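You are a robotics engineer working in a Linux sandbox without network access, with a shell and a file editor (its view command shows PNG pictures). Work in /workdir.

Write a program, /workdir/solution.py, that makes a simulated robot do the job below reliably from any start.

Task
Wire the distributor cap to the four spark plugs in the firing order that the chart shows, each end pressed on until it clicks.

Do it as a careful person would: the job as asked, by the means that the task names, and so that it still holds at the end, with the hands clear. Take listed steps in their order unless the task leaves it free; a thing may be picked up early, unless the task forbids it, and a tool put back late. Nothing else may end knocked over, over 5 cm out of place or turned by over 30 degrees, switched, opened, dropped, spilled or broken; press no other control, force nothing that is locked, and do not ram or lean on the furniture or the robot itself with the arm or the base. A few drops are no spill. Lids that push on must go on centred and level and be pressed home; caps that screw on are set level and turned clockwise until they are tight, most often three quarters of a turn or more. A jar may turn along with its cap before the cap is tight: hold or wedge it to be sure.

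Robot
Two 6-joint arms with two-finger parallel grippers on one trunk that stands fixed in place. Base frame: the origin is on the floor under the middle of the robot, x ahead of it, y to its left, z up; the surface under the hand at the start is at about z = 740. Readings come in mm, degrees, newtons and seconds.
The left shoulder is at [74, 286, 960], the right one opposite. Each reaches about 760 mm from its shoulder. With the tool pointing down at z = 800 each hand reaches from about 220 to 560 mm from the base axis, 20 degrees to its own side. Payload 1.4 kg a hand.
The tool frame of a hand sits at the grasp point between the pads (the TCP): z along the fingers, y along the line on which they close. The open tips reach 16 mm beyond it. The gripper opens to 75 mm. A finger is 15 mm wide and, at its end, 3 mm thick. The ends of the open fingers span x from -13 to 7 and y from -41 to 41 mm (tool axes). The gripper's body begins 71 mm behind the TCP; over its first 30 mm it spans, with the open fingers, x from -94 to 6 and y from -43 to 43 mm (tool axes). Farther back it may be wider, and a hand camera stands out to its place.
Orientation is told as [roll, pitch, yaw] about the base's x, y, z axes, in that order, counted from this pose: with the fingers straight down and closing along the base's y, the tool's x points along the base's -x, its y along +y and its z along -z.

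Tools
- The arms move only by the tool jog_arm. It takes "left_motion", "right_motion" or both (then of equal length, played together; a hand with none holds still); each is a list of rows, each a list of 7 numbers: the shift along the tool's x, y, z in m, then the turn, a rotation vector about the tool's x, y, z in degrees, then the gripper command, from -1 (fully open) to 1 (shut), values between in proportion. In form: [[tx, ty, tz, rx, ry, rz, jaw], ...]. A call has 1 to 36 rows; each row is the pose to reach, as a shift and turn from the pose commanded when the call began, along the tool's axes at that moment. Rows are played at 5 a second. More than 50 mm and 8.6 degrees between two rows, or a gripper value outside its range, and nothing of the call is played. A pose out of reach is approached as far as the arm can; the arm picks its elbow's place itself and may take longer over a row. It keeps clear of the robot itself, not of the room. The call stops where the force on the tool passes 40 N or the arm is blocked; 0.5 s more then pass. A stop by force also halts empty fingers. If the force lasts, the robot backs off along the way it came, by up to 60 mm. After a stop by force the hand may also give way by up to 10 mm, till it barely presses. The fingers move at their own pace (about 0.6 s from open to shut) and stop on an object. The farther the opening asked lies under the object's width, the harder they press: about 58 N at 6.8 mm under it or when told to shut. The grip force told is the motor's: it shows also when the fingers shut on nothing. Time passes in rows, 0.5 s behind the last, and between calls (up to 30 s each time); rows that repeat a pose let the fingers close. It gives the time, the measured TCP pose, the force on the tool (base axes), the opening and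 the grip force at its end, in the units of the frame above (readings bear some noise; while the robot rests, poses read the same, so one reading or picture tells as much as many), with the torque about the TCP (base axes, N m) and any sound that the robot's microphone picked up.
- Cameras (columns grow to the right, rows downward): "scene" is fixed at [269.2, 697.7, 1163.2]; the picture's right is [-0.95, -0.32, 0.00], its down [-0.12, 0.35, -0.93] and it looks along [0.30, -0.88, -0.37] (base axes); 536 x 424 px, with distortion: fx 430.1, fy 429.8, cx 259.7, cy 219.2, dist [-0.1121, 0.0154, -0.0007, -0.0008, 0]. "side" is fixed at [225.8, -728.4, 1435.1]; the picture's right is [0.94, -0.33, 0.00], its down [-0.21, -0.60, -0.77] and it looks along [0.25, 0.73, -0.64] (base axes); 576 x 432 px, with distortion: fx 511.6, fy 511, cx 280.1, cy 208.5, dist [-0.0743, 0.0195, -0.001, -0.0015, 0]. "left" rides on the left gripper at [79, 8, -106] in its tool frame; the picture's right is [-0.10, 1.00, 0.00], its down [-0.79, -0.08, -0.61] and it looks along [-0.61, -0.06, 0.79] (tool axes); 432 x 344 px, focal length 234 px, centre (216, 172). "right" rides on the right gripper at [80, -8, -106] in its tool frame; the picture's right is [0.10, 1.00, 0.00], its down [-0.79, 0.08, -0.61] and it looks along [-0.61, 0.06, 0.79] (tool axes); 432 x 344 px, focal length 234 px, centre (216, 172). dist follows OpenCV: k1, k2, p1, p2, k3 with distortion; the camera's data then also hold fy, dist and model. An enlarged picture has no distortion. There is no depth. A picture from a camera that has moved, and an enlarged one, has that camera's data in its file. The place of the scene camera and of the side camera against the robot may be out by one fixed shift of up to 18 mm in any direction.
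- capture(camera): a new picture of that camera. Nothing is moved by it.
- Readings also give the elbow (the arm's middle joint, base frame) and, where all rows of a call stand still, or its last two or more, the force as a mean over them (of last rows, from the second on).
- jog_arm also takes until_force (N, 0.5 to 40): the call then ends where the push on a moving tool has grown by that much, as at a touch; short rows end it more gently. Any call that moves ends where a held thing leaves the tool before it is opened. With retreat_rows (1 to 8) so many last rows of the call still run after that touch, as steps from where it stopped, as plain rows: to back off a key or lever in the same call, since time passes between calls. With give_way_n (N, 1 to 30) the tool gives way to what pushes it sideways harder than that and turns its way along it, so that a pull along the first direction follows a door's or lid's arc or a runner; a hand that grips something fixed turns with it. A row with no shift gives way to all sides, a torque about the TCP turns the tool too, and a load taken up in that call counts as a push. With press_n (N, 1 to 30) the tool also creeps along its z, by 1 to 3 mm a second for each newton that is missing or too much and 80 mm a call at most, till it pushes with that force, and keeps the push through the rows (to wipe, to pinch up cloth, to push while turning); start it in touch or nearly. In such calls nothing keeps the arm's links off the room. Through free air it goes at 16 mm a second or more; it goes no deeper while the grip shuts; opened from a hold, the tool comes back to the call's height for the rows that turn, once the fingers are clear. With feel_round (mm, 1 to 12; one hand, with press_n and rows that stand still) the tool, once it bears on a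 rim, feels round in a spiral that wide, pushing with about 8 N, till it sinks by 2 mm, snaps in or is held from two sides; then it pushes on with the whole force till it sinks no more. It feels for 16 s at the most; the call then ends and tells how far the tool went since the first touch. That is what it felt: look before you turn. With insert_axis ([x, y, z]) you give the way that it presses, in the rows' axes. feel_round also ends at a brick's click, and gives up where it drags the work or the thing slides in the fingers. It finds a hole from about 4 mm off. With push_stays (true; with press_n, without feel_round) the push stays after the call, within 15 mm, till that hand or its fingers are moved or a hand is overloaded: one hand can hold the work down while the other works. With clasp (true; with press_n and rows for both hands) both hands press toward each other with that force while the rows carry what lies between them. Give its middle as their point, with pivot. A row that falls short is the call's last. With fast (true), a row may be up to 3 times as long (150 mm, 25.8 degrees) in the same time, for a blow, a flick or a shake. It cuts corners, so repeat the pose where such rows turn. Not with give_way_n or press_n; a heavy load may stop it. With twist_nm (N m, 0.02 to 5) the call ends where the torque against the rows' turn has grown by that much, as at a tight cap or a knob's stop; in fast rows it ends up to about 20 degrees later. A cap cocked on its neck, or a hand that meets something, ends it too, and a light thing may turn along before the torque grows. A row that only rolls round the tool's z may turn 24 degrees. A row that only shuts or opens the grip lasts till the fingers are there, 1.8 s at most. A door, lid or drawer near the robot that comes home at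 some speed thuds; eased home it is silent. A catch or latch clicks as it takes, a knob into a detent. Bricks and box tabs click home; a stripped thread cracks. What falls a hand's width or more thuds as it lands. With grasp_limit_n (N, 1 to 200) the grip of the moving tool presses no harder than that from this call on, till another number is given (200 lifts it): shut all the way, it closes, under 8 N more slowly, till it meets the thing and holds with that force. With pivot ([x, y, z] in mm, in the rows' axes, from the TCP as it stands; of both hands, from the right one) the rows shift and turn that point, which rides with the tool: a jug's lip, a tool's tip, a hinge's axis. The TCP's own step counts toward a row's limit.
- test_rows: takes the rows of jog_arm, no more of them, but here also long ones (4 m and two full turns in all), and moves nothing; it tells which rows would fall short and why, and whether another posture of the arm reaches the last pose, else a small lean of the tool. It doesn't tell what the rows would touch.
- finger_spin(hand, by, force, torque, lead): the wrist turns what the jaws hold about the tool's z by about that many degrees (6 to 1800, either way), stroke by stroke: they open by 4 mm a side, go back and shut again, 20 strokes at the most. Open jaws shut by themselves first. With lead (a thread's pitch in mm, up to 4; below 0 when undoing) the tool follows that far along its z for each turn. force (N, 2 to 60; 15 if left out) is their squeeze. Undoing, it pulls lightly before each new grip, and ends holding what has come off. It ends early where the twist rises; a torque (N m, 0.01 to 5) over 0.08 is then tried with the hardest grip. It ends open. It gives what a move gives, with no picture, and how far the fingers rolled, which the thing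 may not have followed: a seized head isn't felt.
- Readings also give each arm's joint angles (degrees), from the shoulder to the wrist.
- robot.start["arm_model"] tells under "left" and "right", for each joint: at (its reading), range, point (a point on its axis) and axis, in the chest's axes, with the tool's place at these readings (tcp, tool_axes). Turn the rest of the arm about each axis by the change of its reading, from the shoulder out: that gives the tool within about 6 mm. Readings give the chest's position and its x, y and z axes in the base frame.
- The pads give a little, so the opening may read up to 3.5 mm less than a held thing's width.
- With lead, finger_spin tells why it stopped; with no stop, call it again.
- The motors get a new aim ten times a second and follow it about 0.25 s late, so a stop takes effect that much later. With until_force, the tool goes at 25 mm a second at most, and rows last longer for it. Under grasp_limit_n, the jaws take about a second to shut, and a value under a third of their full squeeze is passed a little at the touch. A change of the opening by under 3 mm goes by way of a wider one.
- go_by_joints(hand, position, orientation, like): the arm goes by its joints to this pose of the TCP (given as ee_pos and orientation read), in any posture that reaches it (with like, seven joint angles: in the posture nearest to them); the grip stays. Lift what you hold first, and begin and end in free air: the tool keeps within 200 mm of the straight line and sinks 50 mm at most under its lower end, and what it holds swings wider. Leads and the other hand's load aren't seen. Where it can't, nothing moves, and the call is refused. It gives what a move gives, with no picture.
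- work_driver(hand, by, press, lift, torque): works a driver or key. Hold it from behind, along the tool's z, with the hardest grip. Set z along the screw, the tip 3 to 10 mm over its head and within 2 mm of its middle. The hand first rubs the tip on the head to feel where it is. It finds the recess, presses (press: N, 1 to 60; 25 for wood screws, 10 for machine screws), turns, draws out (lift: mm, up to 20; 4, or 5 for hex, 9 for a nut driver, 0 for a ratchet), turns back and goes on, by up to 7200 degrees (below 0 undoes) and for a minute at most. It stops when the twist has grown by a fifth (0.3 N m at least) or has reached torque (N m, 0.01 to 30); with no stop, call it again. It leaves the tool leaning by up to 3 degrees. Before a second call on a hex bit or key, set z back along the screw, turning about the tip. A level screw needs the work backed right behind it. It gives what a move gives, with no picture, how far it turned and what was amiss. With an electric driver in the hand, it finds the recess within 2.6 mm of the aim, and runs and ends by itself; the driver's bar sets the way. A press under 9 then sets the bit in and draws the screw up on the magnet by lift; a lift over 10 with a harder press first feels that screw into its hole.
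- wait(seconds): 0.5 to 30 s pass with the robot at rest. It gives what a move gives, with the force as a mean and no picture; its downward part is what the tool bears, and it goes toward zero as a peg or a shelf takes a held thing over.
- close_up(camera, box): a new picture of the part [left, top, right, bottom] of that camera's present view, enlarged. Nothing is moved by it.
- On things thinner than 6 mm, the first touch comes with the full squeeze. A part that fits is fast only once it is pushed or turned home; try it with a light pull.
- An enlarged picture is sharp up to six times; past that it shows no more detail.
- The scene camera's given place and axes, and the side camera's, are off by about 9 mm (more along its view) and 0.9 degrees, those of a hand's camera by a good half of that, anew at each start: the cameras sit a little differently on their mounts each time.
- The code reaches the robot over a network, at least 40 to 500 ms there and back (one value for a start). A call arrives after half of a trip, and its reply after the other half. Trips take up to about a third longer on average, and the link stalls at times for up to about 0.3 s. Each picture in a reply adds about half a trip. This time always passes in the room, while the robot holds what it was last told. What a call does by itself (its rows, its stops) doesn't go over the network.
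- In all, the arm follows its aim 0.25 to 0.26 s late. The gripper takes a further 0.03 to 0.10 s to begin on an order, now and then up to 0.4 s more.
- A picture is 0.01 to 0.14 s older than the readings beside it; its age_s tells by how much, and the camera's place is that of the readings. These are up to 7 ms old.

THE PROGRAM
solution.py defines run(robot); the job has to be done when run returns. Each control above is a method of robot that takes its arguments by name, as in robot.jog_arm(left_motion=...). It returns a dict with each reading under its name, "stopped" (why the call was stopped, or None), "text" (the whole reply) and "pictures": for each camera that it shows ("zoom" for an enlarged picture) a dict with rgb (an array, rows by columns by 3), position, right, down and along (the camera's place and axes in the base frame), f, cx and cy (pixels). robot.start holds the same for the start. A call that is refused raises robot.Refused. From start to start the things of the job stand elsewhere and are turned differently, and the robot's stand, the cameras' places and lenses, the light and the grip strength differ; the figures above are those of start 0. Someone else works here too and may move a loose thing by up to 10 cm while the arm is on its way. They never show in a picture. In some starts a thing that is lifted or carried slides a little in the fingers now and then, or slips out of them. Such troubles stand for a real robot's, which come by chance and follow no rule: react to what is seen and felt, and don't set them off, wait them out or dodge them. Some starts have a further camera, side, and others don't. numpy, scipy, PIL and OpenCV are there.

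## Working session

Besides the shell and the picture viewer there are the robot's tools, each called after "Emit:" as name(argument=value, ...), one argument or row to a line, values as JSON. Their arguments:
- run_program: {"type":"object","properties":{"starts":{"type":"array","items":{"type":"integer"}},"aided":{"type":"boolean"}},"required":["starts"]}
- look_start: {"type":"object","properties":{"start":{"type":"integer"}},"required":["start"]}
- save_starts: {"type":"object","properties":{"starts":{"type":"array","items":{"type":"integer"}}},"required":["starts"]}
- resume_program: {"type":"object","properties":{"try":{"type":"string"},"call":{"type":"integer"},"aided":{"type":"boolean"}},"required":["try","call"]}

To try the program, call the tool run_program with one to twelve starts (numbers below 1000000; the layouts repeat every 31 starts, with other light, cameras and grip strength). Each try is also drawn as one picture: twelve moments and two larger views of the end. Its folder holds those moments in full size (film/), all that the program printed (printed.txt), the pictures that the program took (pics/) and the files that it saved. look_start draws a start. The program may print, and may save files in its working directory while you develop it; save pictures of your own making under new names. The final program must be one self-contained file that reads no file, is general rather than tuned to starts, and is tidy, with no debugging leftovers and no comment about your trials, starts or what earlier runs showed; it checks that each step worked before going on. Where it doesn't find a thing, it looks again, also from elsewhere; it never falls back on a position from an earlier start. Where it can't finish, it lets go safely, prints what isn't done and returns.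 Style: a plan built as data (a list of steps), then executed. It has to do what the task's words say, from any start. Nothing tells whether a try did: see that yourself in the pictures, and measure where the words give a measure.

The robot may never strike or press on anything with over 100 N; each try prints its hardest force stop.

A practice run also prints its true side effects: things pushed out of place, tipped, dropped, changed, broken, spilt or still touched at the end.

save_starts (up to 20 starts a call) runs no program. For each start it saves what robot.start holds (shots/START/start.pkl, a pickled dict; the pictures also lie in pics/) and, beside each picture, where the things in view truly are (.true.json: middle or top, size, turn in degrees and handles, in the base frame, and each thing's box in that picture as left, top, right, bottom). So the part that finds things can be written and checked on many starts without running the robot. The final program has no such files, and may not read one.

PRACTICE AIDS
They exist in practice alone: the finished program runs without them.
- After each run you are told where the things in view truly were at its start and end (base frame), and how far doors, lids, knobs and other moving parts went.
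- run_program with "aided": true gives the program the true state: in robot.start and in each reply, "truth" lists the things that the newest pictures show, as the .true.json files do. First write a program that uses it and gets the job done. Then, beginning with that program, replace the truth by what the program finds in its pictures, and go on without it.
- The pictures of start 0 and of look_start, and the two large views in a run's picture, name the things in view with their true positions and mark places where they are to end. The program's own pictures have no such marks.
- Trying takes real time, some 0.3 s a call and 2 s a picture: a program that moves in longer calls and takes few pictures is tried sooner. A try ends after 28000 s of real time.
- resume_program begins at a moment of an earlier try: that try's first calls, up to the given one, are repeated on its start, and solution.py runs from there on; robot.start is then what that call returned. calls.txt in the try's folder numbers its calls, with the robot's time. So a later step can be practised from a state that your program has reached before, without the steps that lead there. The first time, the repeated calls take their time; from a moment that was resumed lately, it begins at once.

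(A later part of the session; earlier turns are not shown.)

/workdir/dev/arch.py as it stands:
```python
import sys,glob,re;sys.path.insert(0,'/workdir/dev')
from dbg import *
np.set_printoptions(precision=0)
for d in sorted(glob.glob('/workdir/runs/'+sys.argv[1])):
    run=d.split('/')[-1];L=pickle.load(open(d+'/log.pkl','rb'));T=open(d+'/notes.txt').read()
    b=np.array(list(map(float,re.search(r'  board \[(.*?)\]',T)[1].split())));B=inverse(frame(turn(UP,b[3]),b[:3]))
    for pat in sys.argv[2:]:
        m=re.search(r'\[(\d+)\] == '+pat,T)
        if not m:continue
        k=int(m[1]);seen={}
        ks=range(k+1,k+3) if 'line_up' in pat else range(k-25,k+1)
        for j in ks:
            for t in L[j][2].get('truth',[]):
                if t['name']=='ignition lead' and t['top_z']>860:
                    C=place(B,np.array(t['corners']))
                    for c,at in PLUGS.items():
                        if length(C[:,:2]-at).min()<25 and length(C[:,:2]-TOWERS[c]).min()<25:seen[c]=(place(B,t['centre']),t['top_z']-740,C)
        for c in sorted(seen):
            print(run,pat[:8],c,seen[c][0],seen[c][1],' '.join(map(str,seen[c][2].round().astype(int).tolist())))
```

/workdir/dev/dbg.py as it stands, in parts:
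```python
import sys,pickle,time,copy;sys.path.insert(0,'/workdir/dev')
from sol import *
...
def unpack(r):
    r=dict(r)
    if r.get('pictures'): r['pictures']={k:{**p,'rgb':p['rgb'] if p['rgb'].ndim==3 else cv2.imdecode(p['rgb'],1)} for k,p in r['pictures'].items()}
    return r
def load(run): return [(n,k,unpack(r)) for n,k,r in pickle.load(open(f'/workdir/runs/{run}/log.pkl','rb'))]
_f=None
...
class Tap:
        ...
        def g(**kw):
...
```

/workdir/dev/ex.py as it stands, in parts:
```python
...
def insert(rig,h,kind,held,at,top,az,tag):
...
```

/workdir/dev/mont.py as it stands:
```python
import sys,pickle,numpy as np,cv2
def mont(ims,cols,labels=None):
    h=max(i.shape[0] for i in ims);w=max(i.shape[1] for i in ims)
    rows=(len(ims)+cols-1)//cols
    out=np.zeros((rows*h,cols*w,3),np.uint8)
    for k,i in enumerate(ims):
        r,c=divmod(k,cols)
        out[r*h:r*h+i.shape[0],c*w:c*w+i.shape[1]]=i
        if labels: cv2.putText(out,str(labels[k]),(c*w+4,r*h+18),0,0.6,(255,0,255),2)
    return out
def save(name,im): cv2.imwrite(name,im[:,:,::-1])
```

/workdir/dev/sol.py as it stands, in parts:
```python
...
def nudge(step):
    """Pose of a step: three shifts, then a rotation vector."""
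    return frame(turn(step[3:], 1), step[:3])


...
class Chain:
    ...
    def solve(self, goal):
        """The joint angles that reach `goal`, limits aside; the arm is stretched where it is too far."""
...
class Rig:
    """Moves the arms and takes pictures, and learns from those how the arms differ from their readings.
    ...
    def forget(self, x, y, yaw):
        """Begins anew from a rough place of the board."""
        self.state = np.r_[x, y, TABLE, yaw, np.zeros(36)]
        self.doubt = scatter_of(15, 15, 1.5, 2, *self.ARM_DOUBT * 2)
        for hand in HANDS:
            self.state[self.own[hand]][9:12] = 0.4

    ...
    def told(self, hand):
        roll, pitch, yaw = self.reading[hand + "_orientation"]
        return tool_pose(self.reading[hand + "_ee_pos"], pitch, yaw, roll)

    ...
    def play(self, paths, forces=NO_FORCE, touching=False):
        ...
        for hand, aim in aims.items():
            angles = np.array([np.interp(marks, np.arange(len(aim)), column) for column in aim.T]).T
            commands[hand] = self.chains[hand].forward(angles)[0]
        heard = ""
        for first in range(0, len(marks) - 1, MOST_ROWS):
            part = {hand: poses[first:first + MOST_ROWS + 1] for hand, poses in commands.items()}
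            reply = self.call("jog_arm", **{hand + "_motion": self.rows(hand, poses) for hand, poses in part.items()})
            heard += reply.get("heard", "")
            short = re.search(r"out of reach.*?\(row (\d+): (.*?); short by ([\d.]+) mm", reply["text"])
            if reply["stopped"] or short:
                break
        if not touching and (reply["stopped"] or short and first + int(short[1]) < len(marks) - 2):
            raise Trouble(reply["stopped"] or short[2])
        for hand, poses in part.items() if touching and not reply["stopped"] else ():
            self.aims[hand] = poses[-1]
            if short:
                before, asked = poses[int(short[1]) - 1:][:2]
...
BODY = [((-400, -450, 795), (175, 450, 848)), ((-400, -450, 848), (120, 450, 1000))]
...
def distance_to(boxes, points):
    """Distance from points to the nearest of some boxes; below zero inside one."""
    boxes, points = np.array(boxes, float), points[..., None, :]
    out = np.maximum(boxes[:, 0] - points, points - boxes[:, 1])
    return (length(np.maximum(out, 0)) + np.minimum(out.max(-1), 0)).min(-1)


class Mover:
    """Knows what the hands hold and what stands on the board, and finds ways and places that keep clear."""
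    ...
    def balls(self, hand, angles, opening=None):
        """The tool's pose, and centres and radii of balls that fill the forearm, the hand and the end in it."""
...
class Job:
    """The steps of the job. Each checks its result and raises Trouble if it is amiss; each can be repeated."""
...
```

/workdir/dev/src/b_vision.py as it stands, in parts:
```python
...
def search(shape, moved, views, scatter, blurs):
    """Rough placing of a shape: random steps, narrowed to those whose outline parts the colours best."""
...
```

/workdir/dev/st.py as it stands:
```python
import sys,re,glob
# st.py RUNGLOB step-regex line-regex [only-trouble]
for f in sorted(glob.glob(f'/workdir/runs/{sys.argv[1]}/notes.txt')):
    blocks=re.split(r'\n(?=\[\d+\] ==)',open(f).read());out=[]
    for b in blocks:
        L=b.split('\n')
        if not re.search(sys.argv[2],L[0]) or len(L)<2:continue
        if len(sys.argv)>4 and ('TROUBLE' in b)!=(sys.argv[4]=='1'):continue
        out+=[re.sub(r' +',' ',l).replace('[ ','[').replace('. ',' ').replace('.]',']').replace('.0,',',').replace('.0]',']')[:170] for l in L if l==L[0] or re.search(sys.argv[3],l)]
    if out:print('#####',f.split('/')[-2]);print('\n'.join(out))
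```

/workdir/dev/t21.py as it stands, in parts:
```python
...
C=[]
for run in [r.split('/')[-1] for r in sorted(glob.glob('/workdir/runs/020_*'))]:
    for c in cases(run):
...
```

```bash
cd /workdir && export OMP_NUM_THREADS=1; python3 dev/arch.py '020_*' 'carry \(2' 'carry \(3' | cut -c1-200; python3 dev/st.py '020_start11' '\(2' 'tip|held|!!|TROUBLE|force' | head -70
```

```text
020_start0 carry \( 1 [-97.  28. 201.] 256.0 [-25, -17, 164] [-136, 82, 105] [-138, 29, 226] [-25, -17, 164]
020_start0 carry \( 3 [-88. -11. 205.] 263.0 [-25, 29, 164] [-25, 29, 164] [-137, -21, 105] [-108, -45, 233]
020_start0 carry \( 4 [-61. -36. 199.] 250.0 [21, 29, 164] [21, 29, 164] [-136, -73, 105] [-136, -73, 105]
020_start0 carry \( 1 [-95.  31. 202.] 257.0 [-25, -17, 164] [-136, 83, 105] [-133, 34, 228] [-25, -17, 164]
020_start1 carry \( 1 [-101.   15.  202.] 257.0 [-30, -36, 164] [-136, 70, 106] [-141, 21, 230] [-30, -36, 164]
020_start1 carry \( 3 [-90. -27. 204.] 262.0 [-28, 10, 164] [-28, 10, 164] [-141, -34, 106] [-107, -64, 238]
020_start1 carry \( 4 [-65. -53. 200.] 249.0 [18, 8, 164] [18, 8, 164] [-143, -86, 106] [-143, -86, 106]
020_start1 carry \( 1 [-98.  17. 204.] 258.0 [-30, -36, 164] [-136, 70, 106] [-137, 24, 230] [-30, -36, 164]
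020_start11 carry \( 1 [-88.  30. 204.] 262.0 [-19, -23, 164] [-131, 78, 106] [-131, 77, 114] [-19, -23, 164]
020_start11 carry \( 3 [-75. -19. 204.] 260.0 [-19, 23, 164] [-19, 23, 164] [-131, -27, 106] [-83, -59, 242]
020_start11 carry \( 4 [-51. -45. 198.] 245.0 [27, 23, 164] [27, 23, 164] [-132, -79, 106] [-132, -79, 106]
020_start11 carry \( 1 [-83.  33. 204.] 262.0 [-19, -23, 164] [-131, 78, 106] [-131, 78, 114] [-19, -23, 164]
020_start15 carry \( 1 [-106.   38.  202.] 258.0 [-32, -21, 163] [-142, 78, 104] [-151, 55, 219] [-32, -21, 163]
020_start15 carry \( 3 [-81. -39. 188.] 233.0 [-30, 24, 163] [-30, 24, 172] [-141, -25, 104] [-84, -96, 213]
020_start15 carry \( 4 [-67. -39. 198.] 250.0 [16, 24, 163] [16, 24, 163] [-142, -77, 104] [-142, -77, 104]
020_start15 carry \( 1 [-98.  35. 203.] 259.0 [-30, -22, 163] [-142, 78, 104] [-141, 55, 211] [-30, -22, 163]
020_start2 carry \( 1 [-88.  40. 204.] 261.0 [-20, -18, 164] [-132, 82, 105] [-132, 82, 105] [-20, -18, 164]
020_start2 carry \( 3 [-81. -13. 205.] 263.0 [-20, 28, 164] [-20, 28, 164] [-131, -21, 105] [-102, -47, 232]
020_start2 carry \( 4 [-59. -46. 193.] 243.0 [25, 27, 164] [25, 27, 164] [-132, -73, 105] [-76, -89, 215]
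020_start2 carry \( 1 [-86.  41. 205.] 261.0 [-20, -19, 164] [-132, 82, 105] [-132, 82, 105] [-20, -19, 164]
020_start24 carry \( 1 [-106.   35.  202.] 258.0 [-36, -11, 164] [-147, 86, 105] [-145, 37, 228] [-36, -11, 164]
020_start3 carry \( 1 [-100.   36.  202.] 259.0 [-25, -11, 163] [-141, 85, 104] [-141, 45, 223] [-25, -11, 163]
020_start3 carry \( 3 [-85.  -7. 202.] 260.0 [-27, 35, 163] [-27, 35, 163] [-137, -17, 104] [-95, -46, 235]
020_start3 carry \( 4 [-57. -34. 196.] 245.0 [19, 36, 163] [19, 36, 163] [-136, -70, 104] [-136, -70, 104]
020_start3 carry \( 1 [-98.  38. 203.] 260.0 [-25, -11, 163] [-141, 85, 104] [-141, 85, 113] [-25, -11, 163]
020_start5 carry \( 1 [-102.   18.  198.] 251.0 [-25, -23, 164] [-134, 77, 104] [-146, 13, 228] [-25, -23, 164]
020_start5 carry \( 3 [-86. -23. 200.] 257.0 [-24, 23, 164] [-25, 23, 172] [-136, -25, 104] [-98, -66, 232]
020_start5 carry \( 4 [-58. -44. 198.] 247.0 [21, 23, 164] [21, 23, 164] [-137, -77, 104] [-137, -77, 104]
020_start5 carry \( 1 [-93.  25. 202.] 258.0 [-24, -23, 164] [-133, 78, 104] [-132, 28, 228] [-24, -23, 164]
020_start7 carry \( 1 [-95.  28. 203.] 258.0 [-21, -24, 164] [-133, 78, 105] [-135, 41, 224] [-21, -24, 164]
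020_start7 carry \( 3 [-80. -18. 202.] 259.0 [-21, 22, 164] [-21, 22, 164] [-133, -26, 105] [-91, -57, 234]
020_start7 carry \( 4 [-53. -43. 196.] 245.0 [25, 22, 164] [25, 22, 164] [-134, -78, 105] [-134, -78, 105]
020_start7 carry \( 1 [-92.  30. 203.] 259.0 [-21, -24, 164] [-133, 78, 105] [-134, 78, 113] [-21, -24, 164]
020_start8 carry \( 1 [-96.  27. 201.] 256.0 [-24, -19, 164] [-136, 80, 105] [-137, 27, 226] [-24, -19, 164]
020_start8 carry \( 3 [-94.  -5. 206.] 265.0 [-26, 27, 164] [-26, 27, 164] [-136, -23, 105] [-122, -39, 221]
020_start8 carry \( 4 [-56. -37. 199.] 251.0 [21, 27, 164] [21, 27, 164] [-132, -74, 105] [-132, -74, 105]
020_start8 carry \( 1 [-94.  29. 202.] 257.0 [-24, -19, 164] [-136, 81, 105] [-134, 31, 228] [-24, -19, 164]
020_start9 carry \( 1 [-78.  37. 205.] 261.0 [-22, -25, 166] [-131, 76, 106] [-131, 76, 114] [-22, -25, 166]
##### 020_start11
[187] == pick_up (2,) t 281.8
[203] == share (2,) t 307.3
[211] !! short ('7', "the arm would meet the robot's body", '9.0') {'left_motion': 8}
[216] TROUBLE share (2,) the orange end is not seen well from close by
[218] == share (2,) t 334.2
[232] == carry (2,) t 351.3
[234] == line_up (2, 'black') t 359.2
[236] held [-4.8 0.4 7 ] slant 62 tip [0.2 4.5 24.5] true ([471, -89, 919], 1) bearing 84
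[236] == line_up (2, 'orange') t 359.2
[238] held [-3.6 0 -1.5] slant 65 tip [3.7 -2.8 29.5] true ([318, -43, 873], 2) bearing -31
[238] == enter (2, 'black') t 359.2
[241] held [-4.7 0.5 6.9] slant 62 tip [-0.2 -0.1 6.9] true ([475, -90, 902], 0) bearing 84
[242] tip [0.8 0.1 -4.5]
[242] == enter (2, 'orange') t 368.8
[245] held [-3.3 -0.1 -1.7] slant 62 tip [1.1 1.1 6.1] true ([318, -38, 850], 1) bearing -31
[246] !! short ('6', "the arm would meet the robot's body", '8.0') {'left_motion': 10}
[246] tip [-1.8 -0.3 -5 ]
[249] held [-3.9 -0 -0.3] slant 63 tip [-0 1.5 -0.8] true ([317, -37, 843], 5) bearing -31
[250] !! short ('6', "the arm would meet the robot's body", '9.0') {'left_motion': 10}
[250] tip [0.4 0.7 1 ]
[253] held [-3.8 -0.1 -0.5] slant 62 tip [1.7 1.5 5.8] true ([317, -38, 850], 3) bearing -31
[254] !! short ('7', "the arm would meet the robot's body", '6.0') {'left_motion': 10}
[254] tip [0.5 0.1 -5.5]
[254] == press (2, 'black') t 385.2
[254] tip [2.8 0.5 -4.3]
[254] force [0 0 -19]
[255] !! None | heard snap | w 16.5 15.7
[258] held [-5.9 0.6 8.2] slant 61 tip [3.6 0.1 -12.1] true ([475, -88, 883], 0) bearing 84
[258] == press (2, 'orange') t 388.9
[258] tip [0.4 0.2 -5.6]
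[258] force [10.3 -3.8 -19 ]
[259] !! short ('1', "the arm would meet the robot's body", '20.0') {'left_motion': 6}
[260] force [11.3 -4.1 -24 ]
[261] !! short ('1', "the arm would meet the robot's body", '12.0') {'left_motion': 6}
[262] force [11.3 -4.1 -29 ]
[263] !! short ('1', "the arm would meet the robot's body", '22.0') {'left_motion': 6}
[265] tip [7 -0.8 -7.5]
[265] TROUBLE press (2, 'orange') the orange end did not click
[265] == line_up (2, 'orange') t 399.3
[267] held [-5.1 -0.1 0.5] slant 63 tip [5.5 -0.9 -8.2] true ([320, -41, 835], 2) bearing -31
[267] == enter (2, 'orange') t 399.3
[270] held [-4.1 -0.1 -0.2] slant 64 tip [3.1 -1.2 8.5] true ([317, -40, 852], 2) bearing -31
[271] !! short ('6', "the arm would meet the robot's body", '9.0') {'left_motion': 10}
[271] tip [0.8 0.1 1.2]
[274] held [-3.5 -0.2 -1 ] slant 62 tip [-1.6 1.8 4 ] true ([316, -36, 848], 2) bearing -31
[275] !! short ('6', "the arm would meet the robot's body", '8.0') {'left_motion': 10}
[275] tip [-2 -1.5 -0.9]
[278] held [-3.2 -0.2 -1.5] slant 63 tip [0.9 -2.1 6.2] true ([317, -41, 850], 4) bearing -31
[279] !! short ('7', "the arm would meet the robot's body", '3.0') {'left_motion': 10}
[279] tip [0.5 -1.1 -6.2]
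[279] == press (2, 'orange') t 417.1
[279] tip [0.5 -1.1 -6.2]
[279] force [10.3 -3.8 -19 ]
[280] !! short ('1', "the arm would meet the robot's body", '39.0') {'left_motion': 5}
[281] force [11.3 -4.1 -24 ]
[282] !! short ('1', "the arm would meet the robot's body", '6.0') {'left_motion': 6}
[283] force [11.3 -4.1 -29 ]
[284] !! short ('1', "the arm would meet the robot's body", '21.0') {'left_motion': 6}
[286] tip [5.2 -1 -7.9]
[286] TROUBLE press (2, 'orange') the orange end did not click
[286] == line_up (2, 'orange') t 425.8
[288] held [-4.9 -0.2 0.2] slant 63 tip [5.2 -0.6 -8.6] true ([320, -41, 835], 2) bearing -31
[288] == enter (2, 'orange') t 425.8
[291] held [-3.9 -0.2 -0.6] slant 61 tip [1.2 -0.1 6.5] true ([317, -39, 851], 3) bearing -31
[292] !! short ('6', "the arm would meet the robot's body", '3.0') {'left_motion': 10}
[292] tip [-0.7 -1.1 -2 ]
[295] held [-4.5 -0.1 0.4] slant 60 tip [1.2 0.1 5 ] true ([317, -39, 849], 6) bearing -31
[296] !! short ('6', "the arm would meet the robot's body", '7.0') {'left_motion': 10}
[296] tip [0.3 0.1 1.1]
```

```bash
cd /workdir && export OMP_NUM_THREADS=1; python3 - <<'E'
import glob,cv2,sys
sys.path.insert(0,'dev')
from mont import *
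ims=[];lab=[]
for s in (0,2,5,7,8,11):
    fs=sorted(glob.glob(f'runs/020_start{s}/*after_let_go.jpg'))
    for f in fs[2:4]:
        im=cv2.imread(f)[:,:,::-1];ims.append(cv2.resize(im,(536,424)));lab.append(f'{s} {f[-26:-20]}')
save('view/a.png',mont(ims,3,lab))
E
```

```text
(no output)
```

View /workdir/view/a.png

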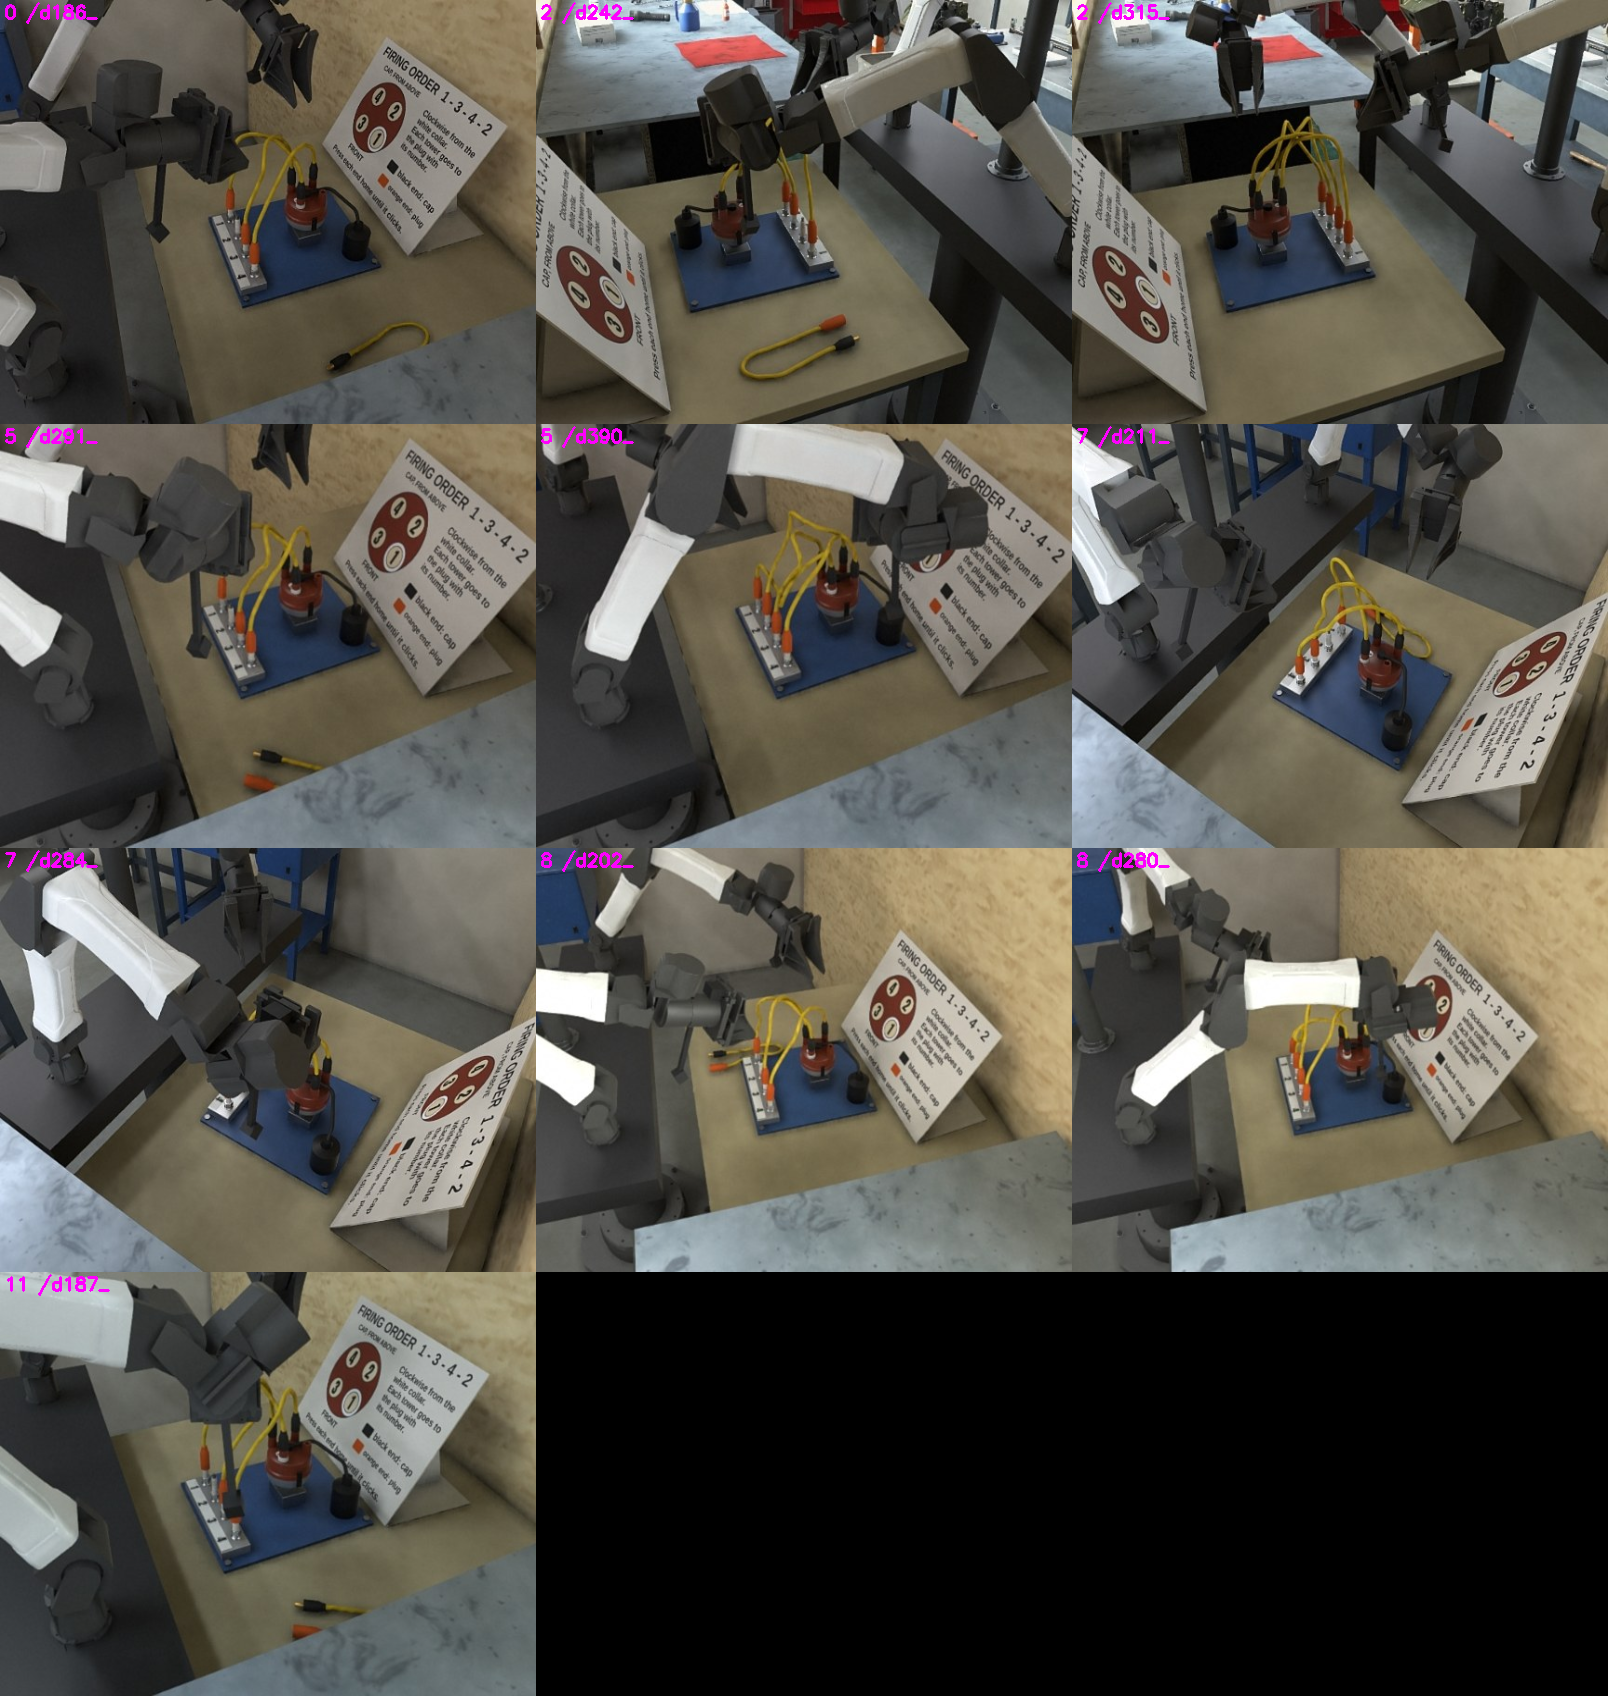

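```bash
cd /workdir && export OMP_NUM_THREADS=1; cat > dev/t22.py <<'E'
import sys,glob;sys.path.insert(0,'/workdir/dev')
from dbg import *
for d in sorted(glob.glob('/workdir/runs/020_*')):
    L=pickle.load(open(d+'/log.pkl','rb'))
    class R: start=unpack(L[0][2])
    rig=Rig(R);m=Mover(rig);n=0
    for j,(nm,kw,r) in enumerate(L):
        s=re.search(r'out of reach.*?\(row (\d+): (.*?); short by ([\d.]+) mm',r.get('text',''))
        if s and 'body' in s[2] and n<3:
            n+=1
            t=r['text'];i=t.index('out of reach');print(d[-7:],j,t[max(0,i-100):i+330].replace('\n',' '))
E
python3 dev/t22.py | head -20; ls dev
```

```text
start11 211 nt angles: [15.2, 24.1, 0.0, 172.3, -88.6, 42.7, 26.4] left_elbow: [183.0, 265.9, 1201.0] left hand out of reach, approached as far as the arm can: row 7 (row 7: the arm would meet the robot's body; short by 9.0 mm and 2.0 degrees) right_ee_pos: [258.9, 32.9, 1016.5] right_orientation: [-1.0, -13.3, 64.7] right_force: [0.5, 0.3, 0.8] right_torque: [-0.05, 0.03, -0.02] right_width: 15.7 right_gripper_force: 57.0 right_joint ang
start11 246 t angles: [63.5, 19.7, 0.0, 141.3, -42.0, 118.4, 19.6] left_elbow: [109.0, 202.2, 1208.0] left hand out of reach, approached as far as the arm can: row 6 (row 6: the arm would meet the robot's body; short by 8.0 mm and 1.0 degrees) right_ee_pos: [475.3, -97.2, 888.6] right_orientation: [1.7, -62.0, 81.9] right_force: [-0.5, 0.5, 4.2] right_torque: [0.05, -0.03, 0.02] right_width: 15.7 right_gripper_force: 57.0 right_joint angl
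start11 250 t angles: [63.8, 18.9, 0.0, 142.2, -43.4, 119.1, 18.8] left_elbow: [106.0, 204.9, 1210.0] left hand out of reach, approached as far as the arm can: row 6 (row 6: the arm would meet the robot's body; short by 9.0 mm and 1.0 degrees) right_ee_pos: [475.3, -97.2, 888.5] right_orientation: [1.7, -62.0, 81.9] right_force: [-2.3, 0.6, 3.4] right_torque: [0.01, -0.04, 0.05] right_width: 15.7 right_gripper_force: 56.3 right_joint angl
start15 318 t angles: [64.0, 21.5, 0.0, 140.6, -47.7, 126.7, 18.1] left_elbow: [110.9, 195.0, 1206.2] left hand out of reach, approached as far as the arm can: row 6 (row 6: the arm would meet the robot's body; short by 7.0 mm and 1.0 degrees) right_ee_pos: [477.4, -91.5, 888.5] right_orientation: [14.1, -78.4, 69.1] right_force: [-0.9, -0.7, 3.2] right_torque: [0.02, -0.01, 0.02] right_width: 15.6 right_gripper_force: 54.5 right_joint an
start15 332 t angles: [63.7, 18.8, 0.0, 142.4, -46.6, 125.3, 16.9] left_elbow: [106.1, 206.0, 1210.2] left hand out of reach, approached as far as the arm can: row 4 (row 4: the arm would meet the robot's body; short by 10.0 mm and 1.0 degrees) right_ee_pos: [477.0, -91.6, 887.6] right_orientation: [7.7, -77.7, 76.3] right_force: [-0.2, 0.6, 3.3] right_torque: [0.03, -0.06, 0.01] right_width: 15.6 right_gripper_force: 53.3 right_joint ang
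start15 344 t angles: [63.8, 20.5, 0.0, 142.8, -50.3, 125.1, 16.9] left_elbow: [109.8, 199.1, 1207.0] left hand out of reach, approached as far as the arm can: row 5 (row 5: the arm would meet the robot's body; short by 9.0 mm and 1.0 degrees) right_ee_pos: [476.8, -91.0, 888.1] right_orientation: [12.3, -78.6, 71.6] right_force: [0.5, -0.9, 3.7] right_torque: [-0.02, -0.01, -0.03] right_width: 15.6 right_gripper_force: 54.5 right_joint a
_start3 243 t angles: [63.8, 22.3, 0.0, 139.1, -44.5, 125.8, 16.1] left_elbow: [112.9, 192.0, 1203.9] left hand out of reach, approached as far as the arm can: row 1 (row 1: the arm would meet the robot's body; short by 14.0 mm and 3.0 degrees) right_ee_pos: [475.4, -97.5, 896.0] right_orientation: [-6.5, -64.6, 91.3] right_force: [-1.3, -1.1, 4.9] right_torque: [0.02, -0.07, -0.01] right_width: 15.6 right_gripper_force: 50.8 right_joint 
_start3 244 t angles: [63.8, 22.3, 0.0, 138.9, -44.1, 125.8, 16.1] left_elbow: [112.9, 192.0, 1203.9] left hand out of reach, approached as far as the arm can: row 2 (row 2: the arm would meet the robot's body; short by 6.0 mm and 1.0 degrees) right_ee_pos: [475.4, -97.5, 896.0] right_orientation: [-6.4, -64.6, 91.3] right_force: [-2.0, -1.2, 4.4] right_torque: [-0.02, -0.02, 0.03] right_width: 15.6 right_gripper_force: 51.1 right_joint a
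__pycache__
arch.py
ba0.py
bias.py
bm.py
boards.pkl
body.pkl
build.py
cal.pkl
core.py
dbg.py
dm.py
ed.py
ex.py
exp010.py
exp013.py
exp014.py
fake.py
harness.py
lib.py
mont.py
n.sh
par.json
raw.py
refine.py
show.py
sol.py
sol_old.py
solution_debug.py
src
src_017
src_old
st.py
surv.pkl
t1.py
t10.py
t11.py
t12.py
t13.py
t14.py
t15.py
t16.py
t17.py
t18.py
t19.py
t2.py
t20.py
t21.py
t22.py
t3.py
t4.py
t5.py
t6.py
t7.py
t8.py
t9.py
tr.py
```

```bash
cd /workdir && export OMP_NUM_THREADS=1; cat dev/bm.py | head -60; cat > dev/t22.py <<'E'
import sys,glob;sys.path.insert(0,'/workdir/dev')
from dbg import *
for d in sorted(glob.glob('/workdir/runs/020_*')):
    L=pickle.load(open(d+'/log.pkl','rb'))
    class R: start=unpack(L[0][2])
    rig=Rig(R);rig.forget(500,0,0);m=Mover(rig);n=0;last=L[0][2];prevshort=False
    for j,(nm,kw,r) in enumerate(L):
        s=re.search(r'(left|right) hand out of reach.*?\(row (\d+): (.*?); short by ([\d.]+) mm',r.get('text',''))
        if s and 'body' in s[3] and not prevshort:
            h=s[1];rig.reading=last;rows=np.array(kw[h+'_motion']);P=np.array([rig.told(h)@nudge(x[:6]*([1000]*3+[1]*3)) for x in rows])
            rig.openings[h]=16
            _,c,rad=m.balls(h,rig.chains[h].solve(P));g=distance_to(BODY,c)-rad
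            k=int(s[2])-1
            print(d[-7:],j,h,'row',s[2],'short',s[4],'gaps',g[:,4:].min(-1).round(),'ball',g[k].argmin(),c[k,g[k].argmin()].round(),'fore',g[k,:4].round())
        if nm=='jog_arm': prevshort=bool(s)
        if 'left_ee_pos' in r:last=r
E
python3 dev/t22.py | head -40
```

```text
from core import *
import os,json
PAR=dict(s=52,px=-135,hp=80,t=23.2,ht=131,f=-174,bk=118,w=125,ph=6,rf=-170,rb=-120,rw=106,rh=23,
 rt1=7,rt0=8,hc=109.5,rc=40,rcs=37,hcs=104,rcs2=39.3,hcs2=107.5,rcb=41,rband=43.2,hb0=74,hb1=82,hb2=85,rcol=9.3,hcol=118.5,hcol0=110,
 rins=5.5,hins=72,hhex=40,rterm=2.8,cx=80,cy=-78,cr=23,ch=66,rg=40,hg=60,bw=26,bh=34,lf=-169.5,lb=-149,lw=100,rins1=5.1,rins2=4,hins1=70)
if os.path.exists('/workdir/dev/par.json'):PAR.update(json.load(open('/workdir/dev/par.json')))
def board(m):
    T=[]
    for k in range(4):
        xy=(m['px'],(1.5-k)*m['s'])
        T+=[('plain',xy,[(m['rh'],9.5),(m['hhex'],9)]),('white',xy,[(m['hhex'],m['rins']),(m['hins1'],m['rins1']),(m['hins'],m['rins2'])]),('metal',xy,[(m['hins'],m['rterm']),(m['hp'],m['rterm'])])]
    for a in(-1,1):
        for b in(-1,1): T.append(('red',(a*m['t'],b*m['t']),[(m['hc']-2,m['rt0']),(m['ht'],m['rt1'])]))
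    T.append(('white',(-m['t'],-m['t']),[(m['hcol0'],m['rcol']),(m['hcol'],m['rcol'])]))
    T.append(('red',(0,0),[(m['hb0'],m['rband']),(m['hb1'],m['rband']),(m['hb2'],m['rcb']),(m['hcs'],m['rc']),(m['hcs2'],m['rcs2']),(m['hc'],m['rcs'])]))
    T.append(('plain',(0,0),[(m['bh'],13),(50,13),(m['hg'],m['rg']),(m['hb0'],m['rg'])]))
    T.append(('plain',(0,0),[(m['hc'],7),(m['hc']+10,7)]))
    T.append(('black',(m['cx'],m['cy']),[(m['ph'],m['cr']),(m['ch'],m['cr'])]))
    B=[('blue',(m['f'],-m['w'],0),(m['bk'],m['w'],m['ph'])),('plain',(m['rf'],-m['rw'],m['ph']),(m['rb'],m['rw'],m['rh'])),('plain',(-m['bw'],-m['bw'],m['ph']),(m['bw'],m['bw'],m['bh'])),
       ('white',(m['lf'],-m['lw'],m['rh']),(m['lb'],m['lw'],m['rh']+0.1))]
    return Shape(T,B)
def draw(view,shape,pose,sc=2,reach=3):
    im=cv2.resize(np.clip(view.rgb,0,255).astype(np.uint8),None,fx=sc,fy=sc,interpolation=cv2.INTER_CUBIC)
    return overlay(im,view,shape,pose,sc,reach)
def overlay(im,view,shape,pose,sc,reach=3):
    p,n,k=shape.outline(view,pose)
    if len(p):
        w=place(pose,p);o,wt=match_edges(view,w,n,shape.colours[k],reach)
        for u,a,b in zip(view.project(w),o,wt):
            cv2.circle(im,tuple(int(round(x*4)) for x in (u+.5)*sc-.5),4,(0,255,0) if b>.5 and abs(a)<1.2 else (255,0,255),-1,shift=2)
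    return im

TABLE=740.
def board_probes():
    x,y=np.meshgrid(np.arange(-110,110,20),np.arange(-110,111,20))
    plate=np.c_[x.ravel(),y.ravel(),np.full(x.size,6)]
    t=np.linspace(0,1,14)[:,None]
    ring=np.array([[-186,-137,0],[127,-137,0],[127,137,0],[-186,137,0],[-186,-137,0]])
    around=np.concatenate([a+t*(b-a) for a,b in zip(ring,ring[1:])])
    label=np.c_[np.full(12,-158),np.linspace(-95,95,12),np.full(12,23)]
    cap=np.array([(a,b,z) for a in(-22,0,22) for b in (-22,0,22) for z in (92,102)])
    return [('blue',plate,1.0),('blue',around,-1.0),('white',label,0.4),('red',cap,0.5)]
def board_score(view,poses):
    total=0
    for colour,points,weight in board_probes():
        m=cv2.GaussianBlur(likeness(view.rgb,colour),(0,0),1.5)
        px=view.project(np.einsum('nij,pj->npi',poses[:,:3,:3],points)+poses[:,None,:3,3])
        ij=np.clip(px,0,view.size-1).round().astype(int)
        total=total+weight*(m[ij[...,1],ij[...,0]]*view.shows(px)).mean(1)
    return total
def find_board(views):
    best=np.array([500.,-80,0])
    for span,st in (((200,250,32),(20,20,8)),((20,20,8),(5,5,2))):
        g=best+np.stack(np.meshgrid(*[np.arange(-a,a+1,b) for a,b in zip(span,st)]),-1).reshape(-1,3)
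        poses=np.array([frame(turn([0,0,a]),[x,y,TABLE]) for x,y,a in g])
        sc=sum(board_score(v,poses) for v in views)
        best=g[sc.argmax()]
    return poses[sc.argmax()],sc.max()
def aim(view,B,span=6):
    g=np.stack(np.meshgrid(*[np.arange(-span,span+.1,span/4)]*3),-1).reshape(-1,3)
start11 211 left row 7 short 9.0 gaps [48. 46. 45. 32. 19.  8. -3. -3.] ball 23 [190. 183. 812.] fore [  9.  21.  86. 165.]
start11 246 left row 6 short 8.0 gaps [ 8.  8.  8.  7.  5.  3.  1. -2. -2. -2.] ball 23 [196.  28. 817.] fore [  5.  26.  91. 162.]
start11 250 left row 6 short 9.0 gaps [ 5.  5.  5.  4.  3.  0. -2. -4. -4. -4.] ball 0 [165.  84. 989.] fore [  0.  22.  90. 162.]
start11 254 left row 7 short 6.0 gaps [ 7.  7.  7.  6.  4.  2. -0. -3. -3. -3.] ball 23 [193.  32. 812.] fore [  3.  23.  89. 161.]
start11 259 left row 1 short 20.0 gaps [4. 2. 0. 2. 2. 2.] ball 23 [197.  30. 807.] fore [  5.  20.  86. 159.]
start11 261 left row 1 short 12.0 gaps [ 3. -3. -2. -2. -2. -2.] ball 23 [196.  34. 801.] fore [  4.  16.  83. 157.]
start11 263 left row 1 short 22.0 gaps [ -0.  -4.  -4. -13. -13. -13.] ball 23 [193.  40. 797.] fore [  3.  14.  81. 156.]
start11 271 left row 6 short 9.0 gaps [ 5.  5.  5.  4.  3.  0. -2. -4. -4. -4.] ball 0 [162.  87. 983.] fore [ -3.  18.  87. 161.]
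start11 275 left row 6 short 8.0 gaps [ 6.  6.  6.  5.  4.  1. -1. -3. -3. -3.] ball 23 [194.  28. 816.] fore [  2.  24.  91. 162.]
start11 279 left row 7 short 3.0 gaps [ 9.  9.  9.  8.  7.  5.  2. -0. -0. -0.] ball 23 [195.  32. 810.] fore [  3.  21.  88. 160.]
start11 282 left row 1 short 6.0 gaps [ 3. -3. -1. -3. -3. -3.] ball 23 [196.  33. 800.] fore [  3.  15.  82. 156.]
start11 284 left row 1 short 21.0 gaps [  0.  -2.  -4. -12. -12. -12.] ball 23 [193.  40. 795.] fore [  3.  13.  80. 155.]
start11 292 left row 6 short 3.0 gaps [ 6.  6.  6.  5.  4.  2. -1. -3. -3. -3.] ball 23 [195.  29. 819.] fore [  5.  28.  93. 163.]
start11 296 left row 6 short 7.0 gaps [ 5.  5.  5.  4.  3.  0. -2. -4. -4. -4.] ball 23 [193.  29. 821.] fore [  6.  30.  94. 164.]
start11 300 left row 8 short 9.0 gaps [ 8.  8.  8.  7.  6.  4.  1. -1. -1. -1.] ball 23 [192.  36. 811.] fore [  6.  25.  90. 161.]
start11 303 left row 1 short 7.0 gaps [ 3. -4. -6. -1. -1. -1.] ball 23 [196.  33. 806.] fore [  7.  21.  86. 158.]
start11 305 left row 1 short 22.0 gaps [ -2.  -7.  -5. -15. -15. -15.] ball 23 [191.  41. 799.] fore [  6.  17.  83. 157.]
start11 313 left row 5 short 7.0 gaps [ 4.  4.  4.  3.  2. -1. -3. -5. -5. -5.] ball 23 [195.  25. 825.] fore [  5.  32.  96. 165.]
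start11 317 left row 6 short 12.0 gaps [ 4.  4.  4.  3.  2. -1. -3. -5. -5. -5.] ball 23 [192.  29. 823.] fore [  7.  32.  95. 165.]
start11 321 left row 8 short 7.0 gaps [ 8.  8.  8.  7.  6.  4.  1. -1. -1. -1.] ball 23 [192.  36. 813.] fore [  7.  27.  91. 161.]
start11 324 left row 2 short 28.0 gaps [ 4. -3. -6. -2. -2. -2.] ball 23 [190.  52. 795.] fore [  9.  18.  83. 156.]
start11 326 left row 1 short 14.0 gaps [  1.  -7.  -2. -11. -11. -11.] ball 23 [194.  40. 801.] fore [  8.  20.  85. 157.]
start11 334 left row 4 short 7.0 gaps [ 3.  3.  3.  2.  1. -2. -4. -6. -6. -6.] ball 23 [195.  23. 829.] fore [  5.  34.  98. 166.]
start11 338 left row 4 short 5.0 gaps [ 4.  4.  4.  3.  1. -1. -3. -6. -6. -6.] ball 23 [196.  24. 833.] fore [  9.  38. 100. 167.]
start11 342 left row 7 short 6.0 gaps [ 7.  7.  7.  6.  5.  2. -0. -3. -3. -3.] ball 23 [193.  33. 820.] fore [  9.  32.  94. 163.]
start11 346 left row 1 short 6.0 gaps [ 0.  0.  0. -1. -2. -4. -7. -9. -9. -9.] ball 23 [193.  23. 835.] fore [  4.  37. 101. 168.]
start11 350 left row 7 short 7.0 gaps [ 8.  8.  8.  7.  6.  3.  1. -1. -1. -1.] ball 23 [194.  31. 820.] fore [ 11.  32.  94. 163.]
start11 353 left row 1 short 14.0 gaps [ 3. -3. -6. -2. -2. -2.] ball 23 [196.  34. 807.] fore [ 10.  23.  87. 158.]
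start11 355 left row 1 short 23.0 gaps [ -0.  -8.  -3. -12. -12. -12.] ball 23 [193.  38. 803.] fore [  9.  21.  85. 157.]
start11 363 left row 4 short 6.0 gaps [ 4.  4.  4.  3.  1. -1. -3. -6. -6. -6.] ball 23 [196.  23. 831.] fore [  7.  36.  99. 166.]
start11 367 left row 3 short 4.0 gaps [ 3.  3.  3.  2.  0. -2. -4. -7. -7. -7.] ball 23 [196.  22. 834.] fore [  7.  37. 100. 167.]
start11 371 left row 7 short 4.0 gaps [ 9.  9.  9.  8.  6.  4.  2. -1. -1. -1.] ball 23 [195.  32. 817.] fore [  9.  29.  93. 162.]
start11 375 left row 3 short 4.0 gaps [ 3.  3.  3.  1.  0. -2. -4. -7. -7. -7.] ball 0 [ 165.   82. 1001.] fore [  0.  31.  96. 166.]
start11 383 left row 1 short 6.0 gaps [-0. -0. -0. -1. -2. -5. -7. -9. -9. -9.] ball 0 [ 164.   83. 1005.] fore [ -1.  32.  98. 167.]
start11 389 left row 6 short 8.0 gaps [ 6.  6.  6.  5.  3.  1. -1. -4. -4. -4.] ball 23 [194.  29. 820.] fore [  5.  29.  93. 164.]
start11 393 left row 6 short 11.0 gaps [ 4.  4.  4.  3.  2. -0. -3. -5. -5. -5.] ball 23 [193.  30. 819.] fore [  3.  27.  93. 164.]
start11 397 left row 8 short 4.0 gaps [10. 10. 10.  9.  8.  5.  3.  0.  0.  0.] ball 23 [193.  35. 814.] fore [ 11.  29.  92. 161.]
start11 400 left row 2 short 25.0 gaps [ 5. -2. -6. -3. -3. -3.] ball 23 [191.  53. 797.] fore [ 12.  21.  84. 156.]
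start11 402 left row 1 short 11.0 gaps [  2.  -6.  -3. -10. -10. -10.] ball 23 [195.  41. 803.] fore [ 11.  22.  86. 158.]
start11 410 left row 5 short 4.0 gaps [ 5.  5.  5.  4.  3.  0. -2. -4. -4. -4.] ball 23 [196.  25. 827.] fore [  7.  34.  97. 165.]
```

```bash
cd /workdir && export OMP_NUM_THREADS=1; grep -h "  board \[" runs/020_*/notes.txt; cat > dev/t23.py <<'E'
import sys,glob;sys.path.insert(0,'/workdir/dev')
from dbg import *
d=pickle.load(open('/workdir/shots/11/start.pkl','rb'))
class R: start=d
job=Job(R);rig=job.rig;m=job.mover
print(rig.chains['left'].limits.T)
bs=pickle.load(open('dev/boards.pkl','rb'))
print(type(bs),len(bs));print(bs if len(str(bs))<3000 else str(bs)[:1500])
E
python3 dev/t23.py
```

```text
[19]   board [554.  -71.2 739.6  -0.7]
[19]   board [506.1 -50.5 739.5   2.6]
[19]   board [448.  -64.8 739.5   0.1]
[19]   board [557.  -65.3 740.4  -0.1]
[19]   board [458.9 -65.8 740.7  -0.1]
[19]   board [549.1 -70.5 739.9  -0.4]
[19]   board [565.2 -77.2 740.2  -1.1]
[19]   board [454.8 -77.5 740.8  -1.8]
[19]   board [ 503.4 -165.3  740.5    0.1]
[19]   board [450.3 -64.3 739.8   0.4]
[17]   board [ 552.8 -169.6  740.    -0.6]
[19]   board [448.6 -60.5 739.4   1.2]
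[[-148.   -88.    28.8  -88.     2.  -118. ]
 [ 173.   118.   175.    88.   178.   118. ]]
<class 'dict'> 31
{0: (np.float64(545.0), np.float64(-70.0), np.float64(0.0)), 1: (np.float64(500.0), np.float64(-50.0), np.float64(2.0)), 2: (np.float64(535.0), np.float64(-70.0), np.float64(0.0)), 3: (np.float64(450.0), np.float64(-70.0), np.float64(-4.0)), 4: (np.float64(575.0), np.float64(-50.0), np.float64(2.0)), 5: (np.float64(505.0), np.float64(-165.0), np.float64(0.0)), 6: (np.float64(495.0), np.float64(-165.0), np.float64(0.0)), 7: (np.float64(465.0), np.float64(-65.0), np.float64(0.0)), 8: (np.float64(535.0), np.float64(-165.0), np.float64(2.0)), 9: (np.float64(455.0), np.float64(-70.0), np.float64(0.0)), 10: (np.float64(550.0), np.float64(-55.0), np.float64(-2.0)), 11: (np.float64(455.0), np.float64(-60.0), np.float64(0.0)), 12: (np.float64(560.0), np.float64(-85.0), np.float64(2.0)), 13: (np.float64(505.0), np.float64(-75.0), np.float64(-2.0)), 14: (np.float64(505.0), np.float64(-55.0), np.float64(2.0)), 15: (np.float64(455.0), np.float64(-55.0), np.float64(4.0)), 16: (np.float64(505.0), np.float64(-80.0), np.float64(0.0)), 17: (np.float64(550.0), np.float64(-70.0), np.float64(-2.0)), 18: (np.float64(550.0), np.float64(-65.0), np.float64(-4.0)), 19: (np.float64(555.0), np.float64(-60.0), np.float64(4.0)), 20: (np.float64(505.0), np.float64(-65.0), np.float64(6.0)), 21: (np.float64(495.0), np.float64(-180.0), np.float64(0.0)), 22: (np.float64(500.0), np.float64(-55.0), np.float64(0.0)), 23: (np.float64(515.0), np.float64(-155.0), np.float64(0.0)), 24: (np.float64(570.0), np.float64(-75.0), np.float64(2.0)), 25: (np.float64(505.0), np.float64(-130.0), np.float64(0.0)), 26: (np.float64(555.0), np.float64(-75.0), np.float64(4.0)), 27: (np.float64(545.0), np.float64(-70.0),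 np.float64(2.0)), 28: (np.float64(550.0), np.float64(-75.0), np.float64(-2.0)), 29: (np.float64(505.0), np.float64(-145.0), np.float64(0.0)), 30: (np.float64(555.0), np.float64(-70.0), np.float64(0.0))}
```

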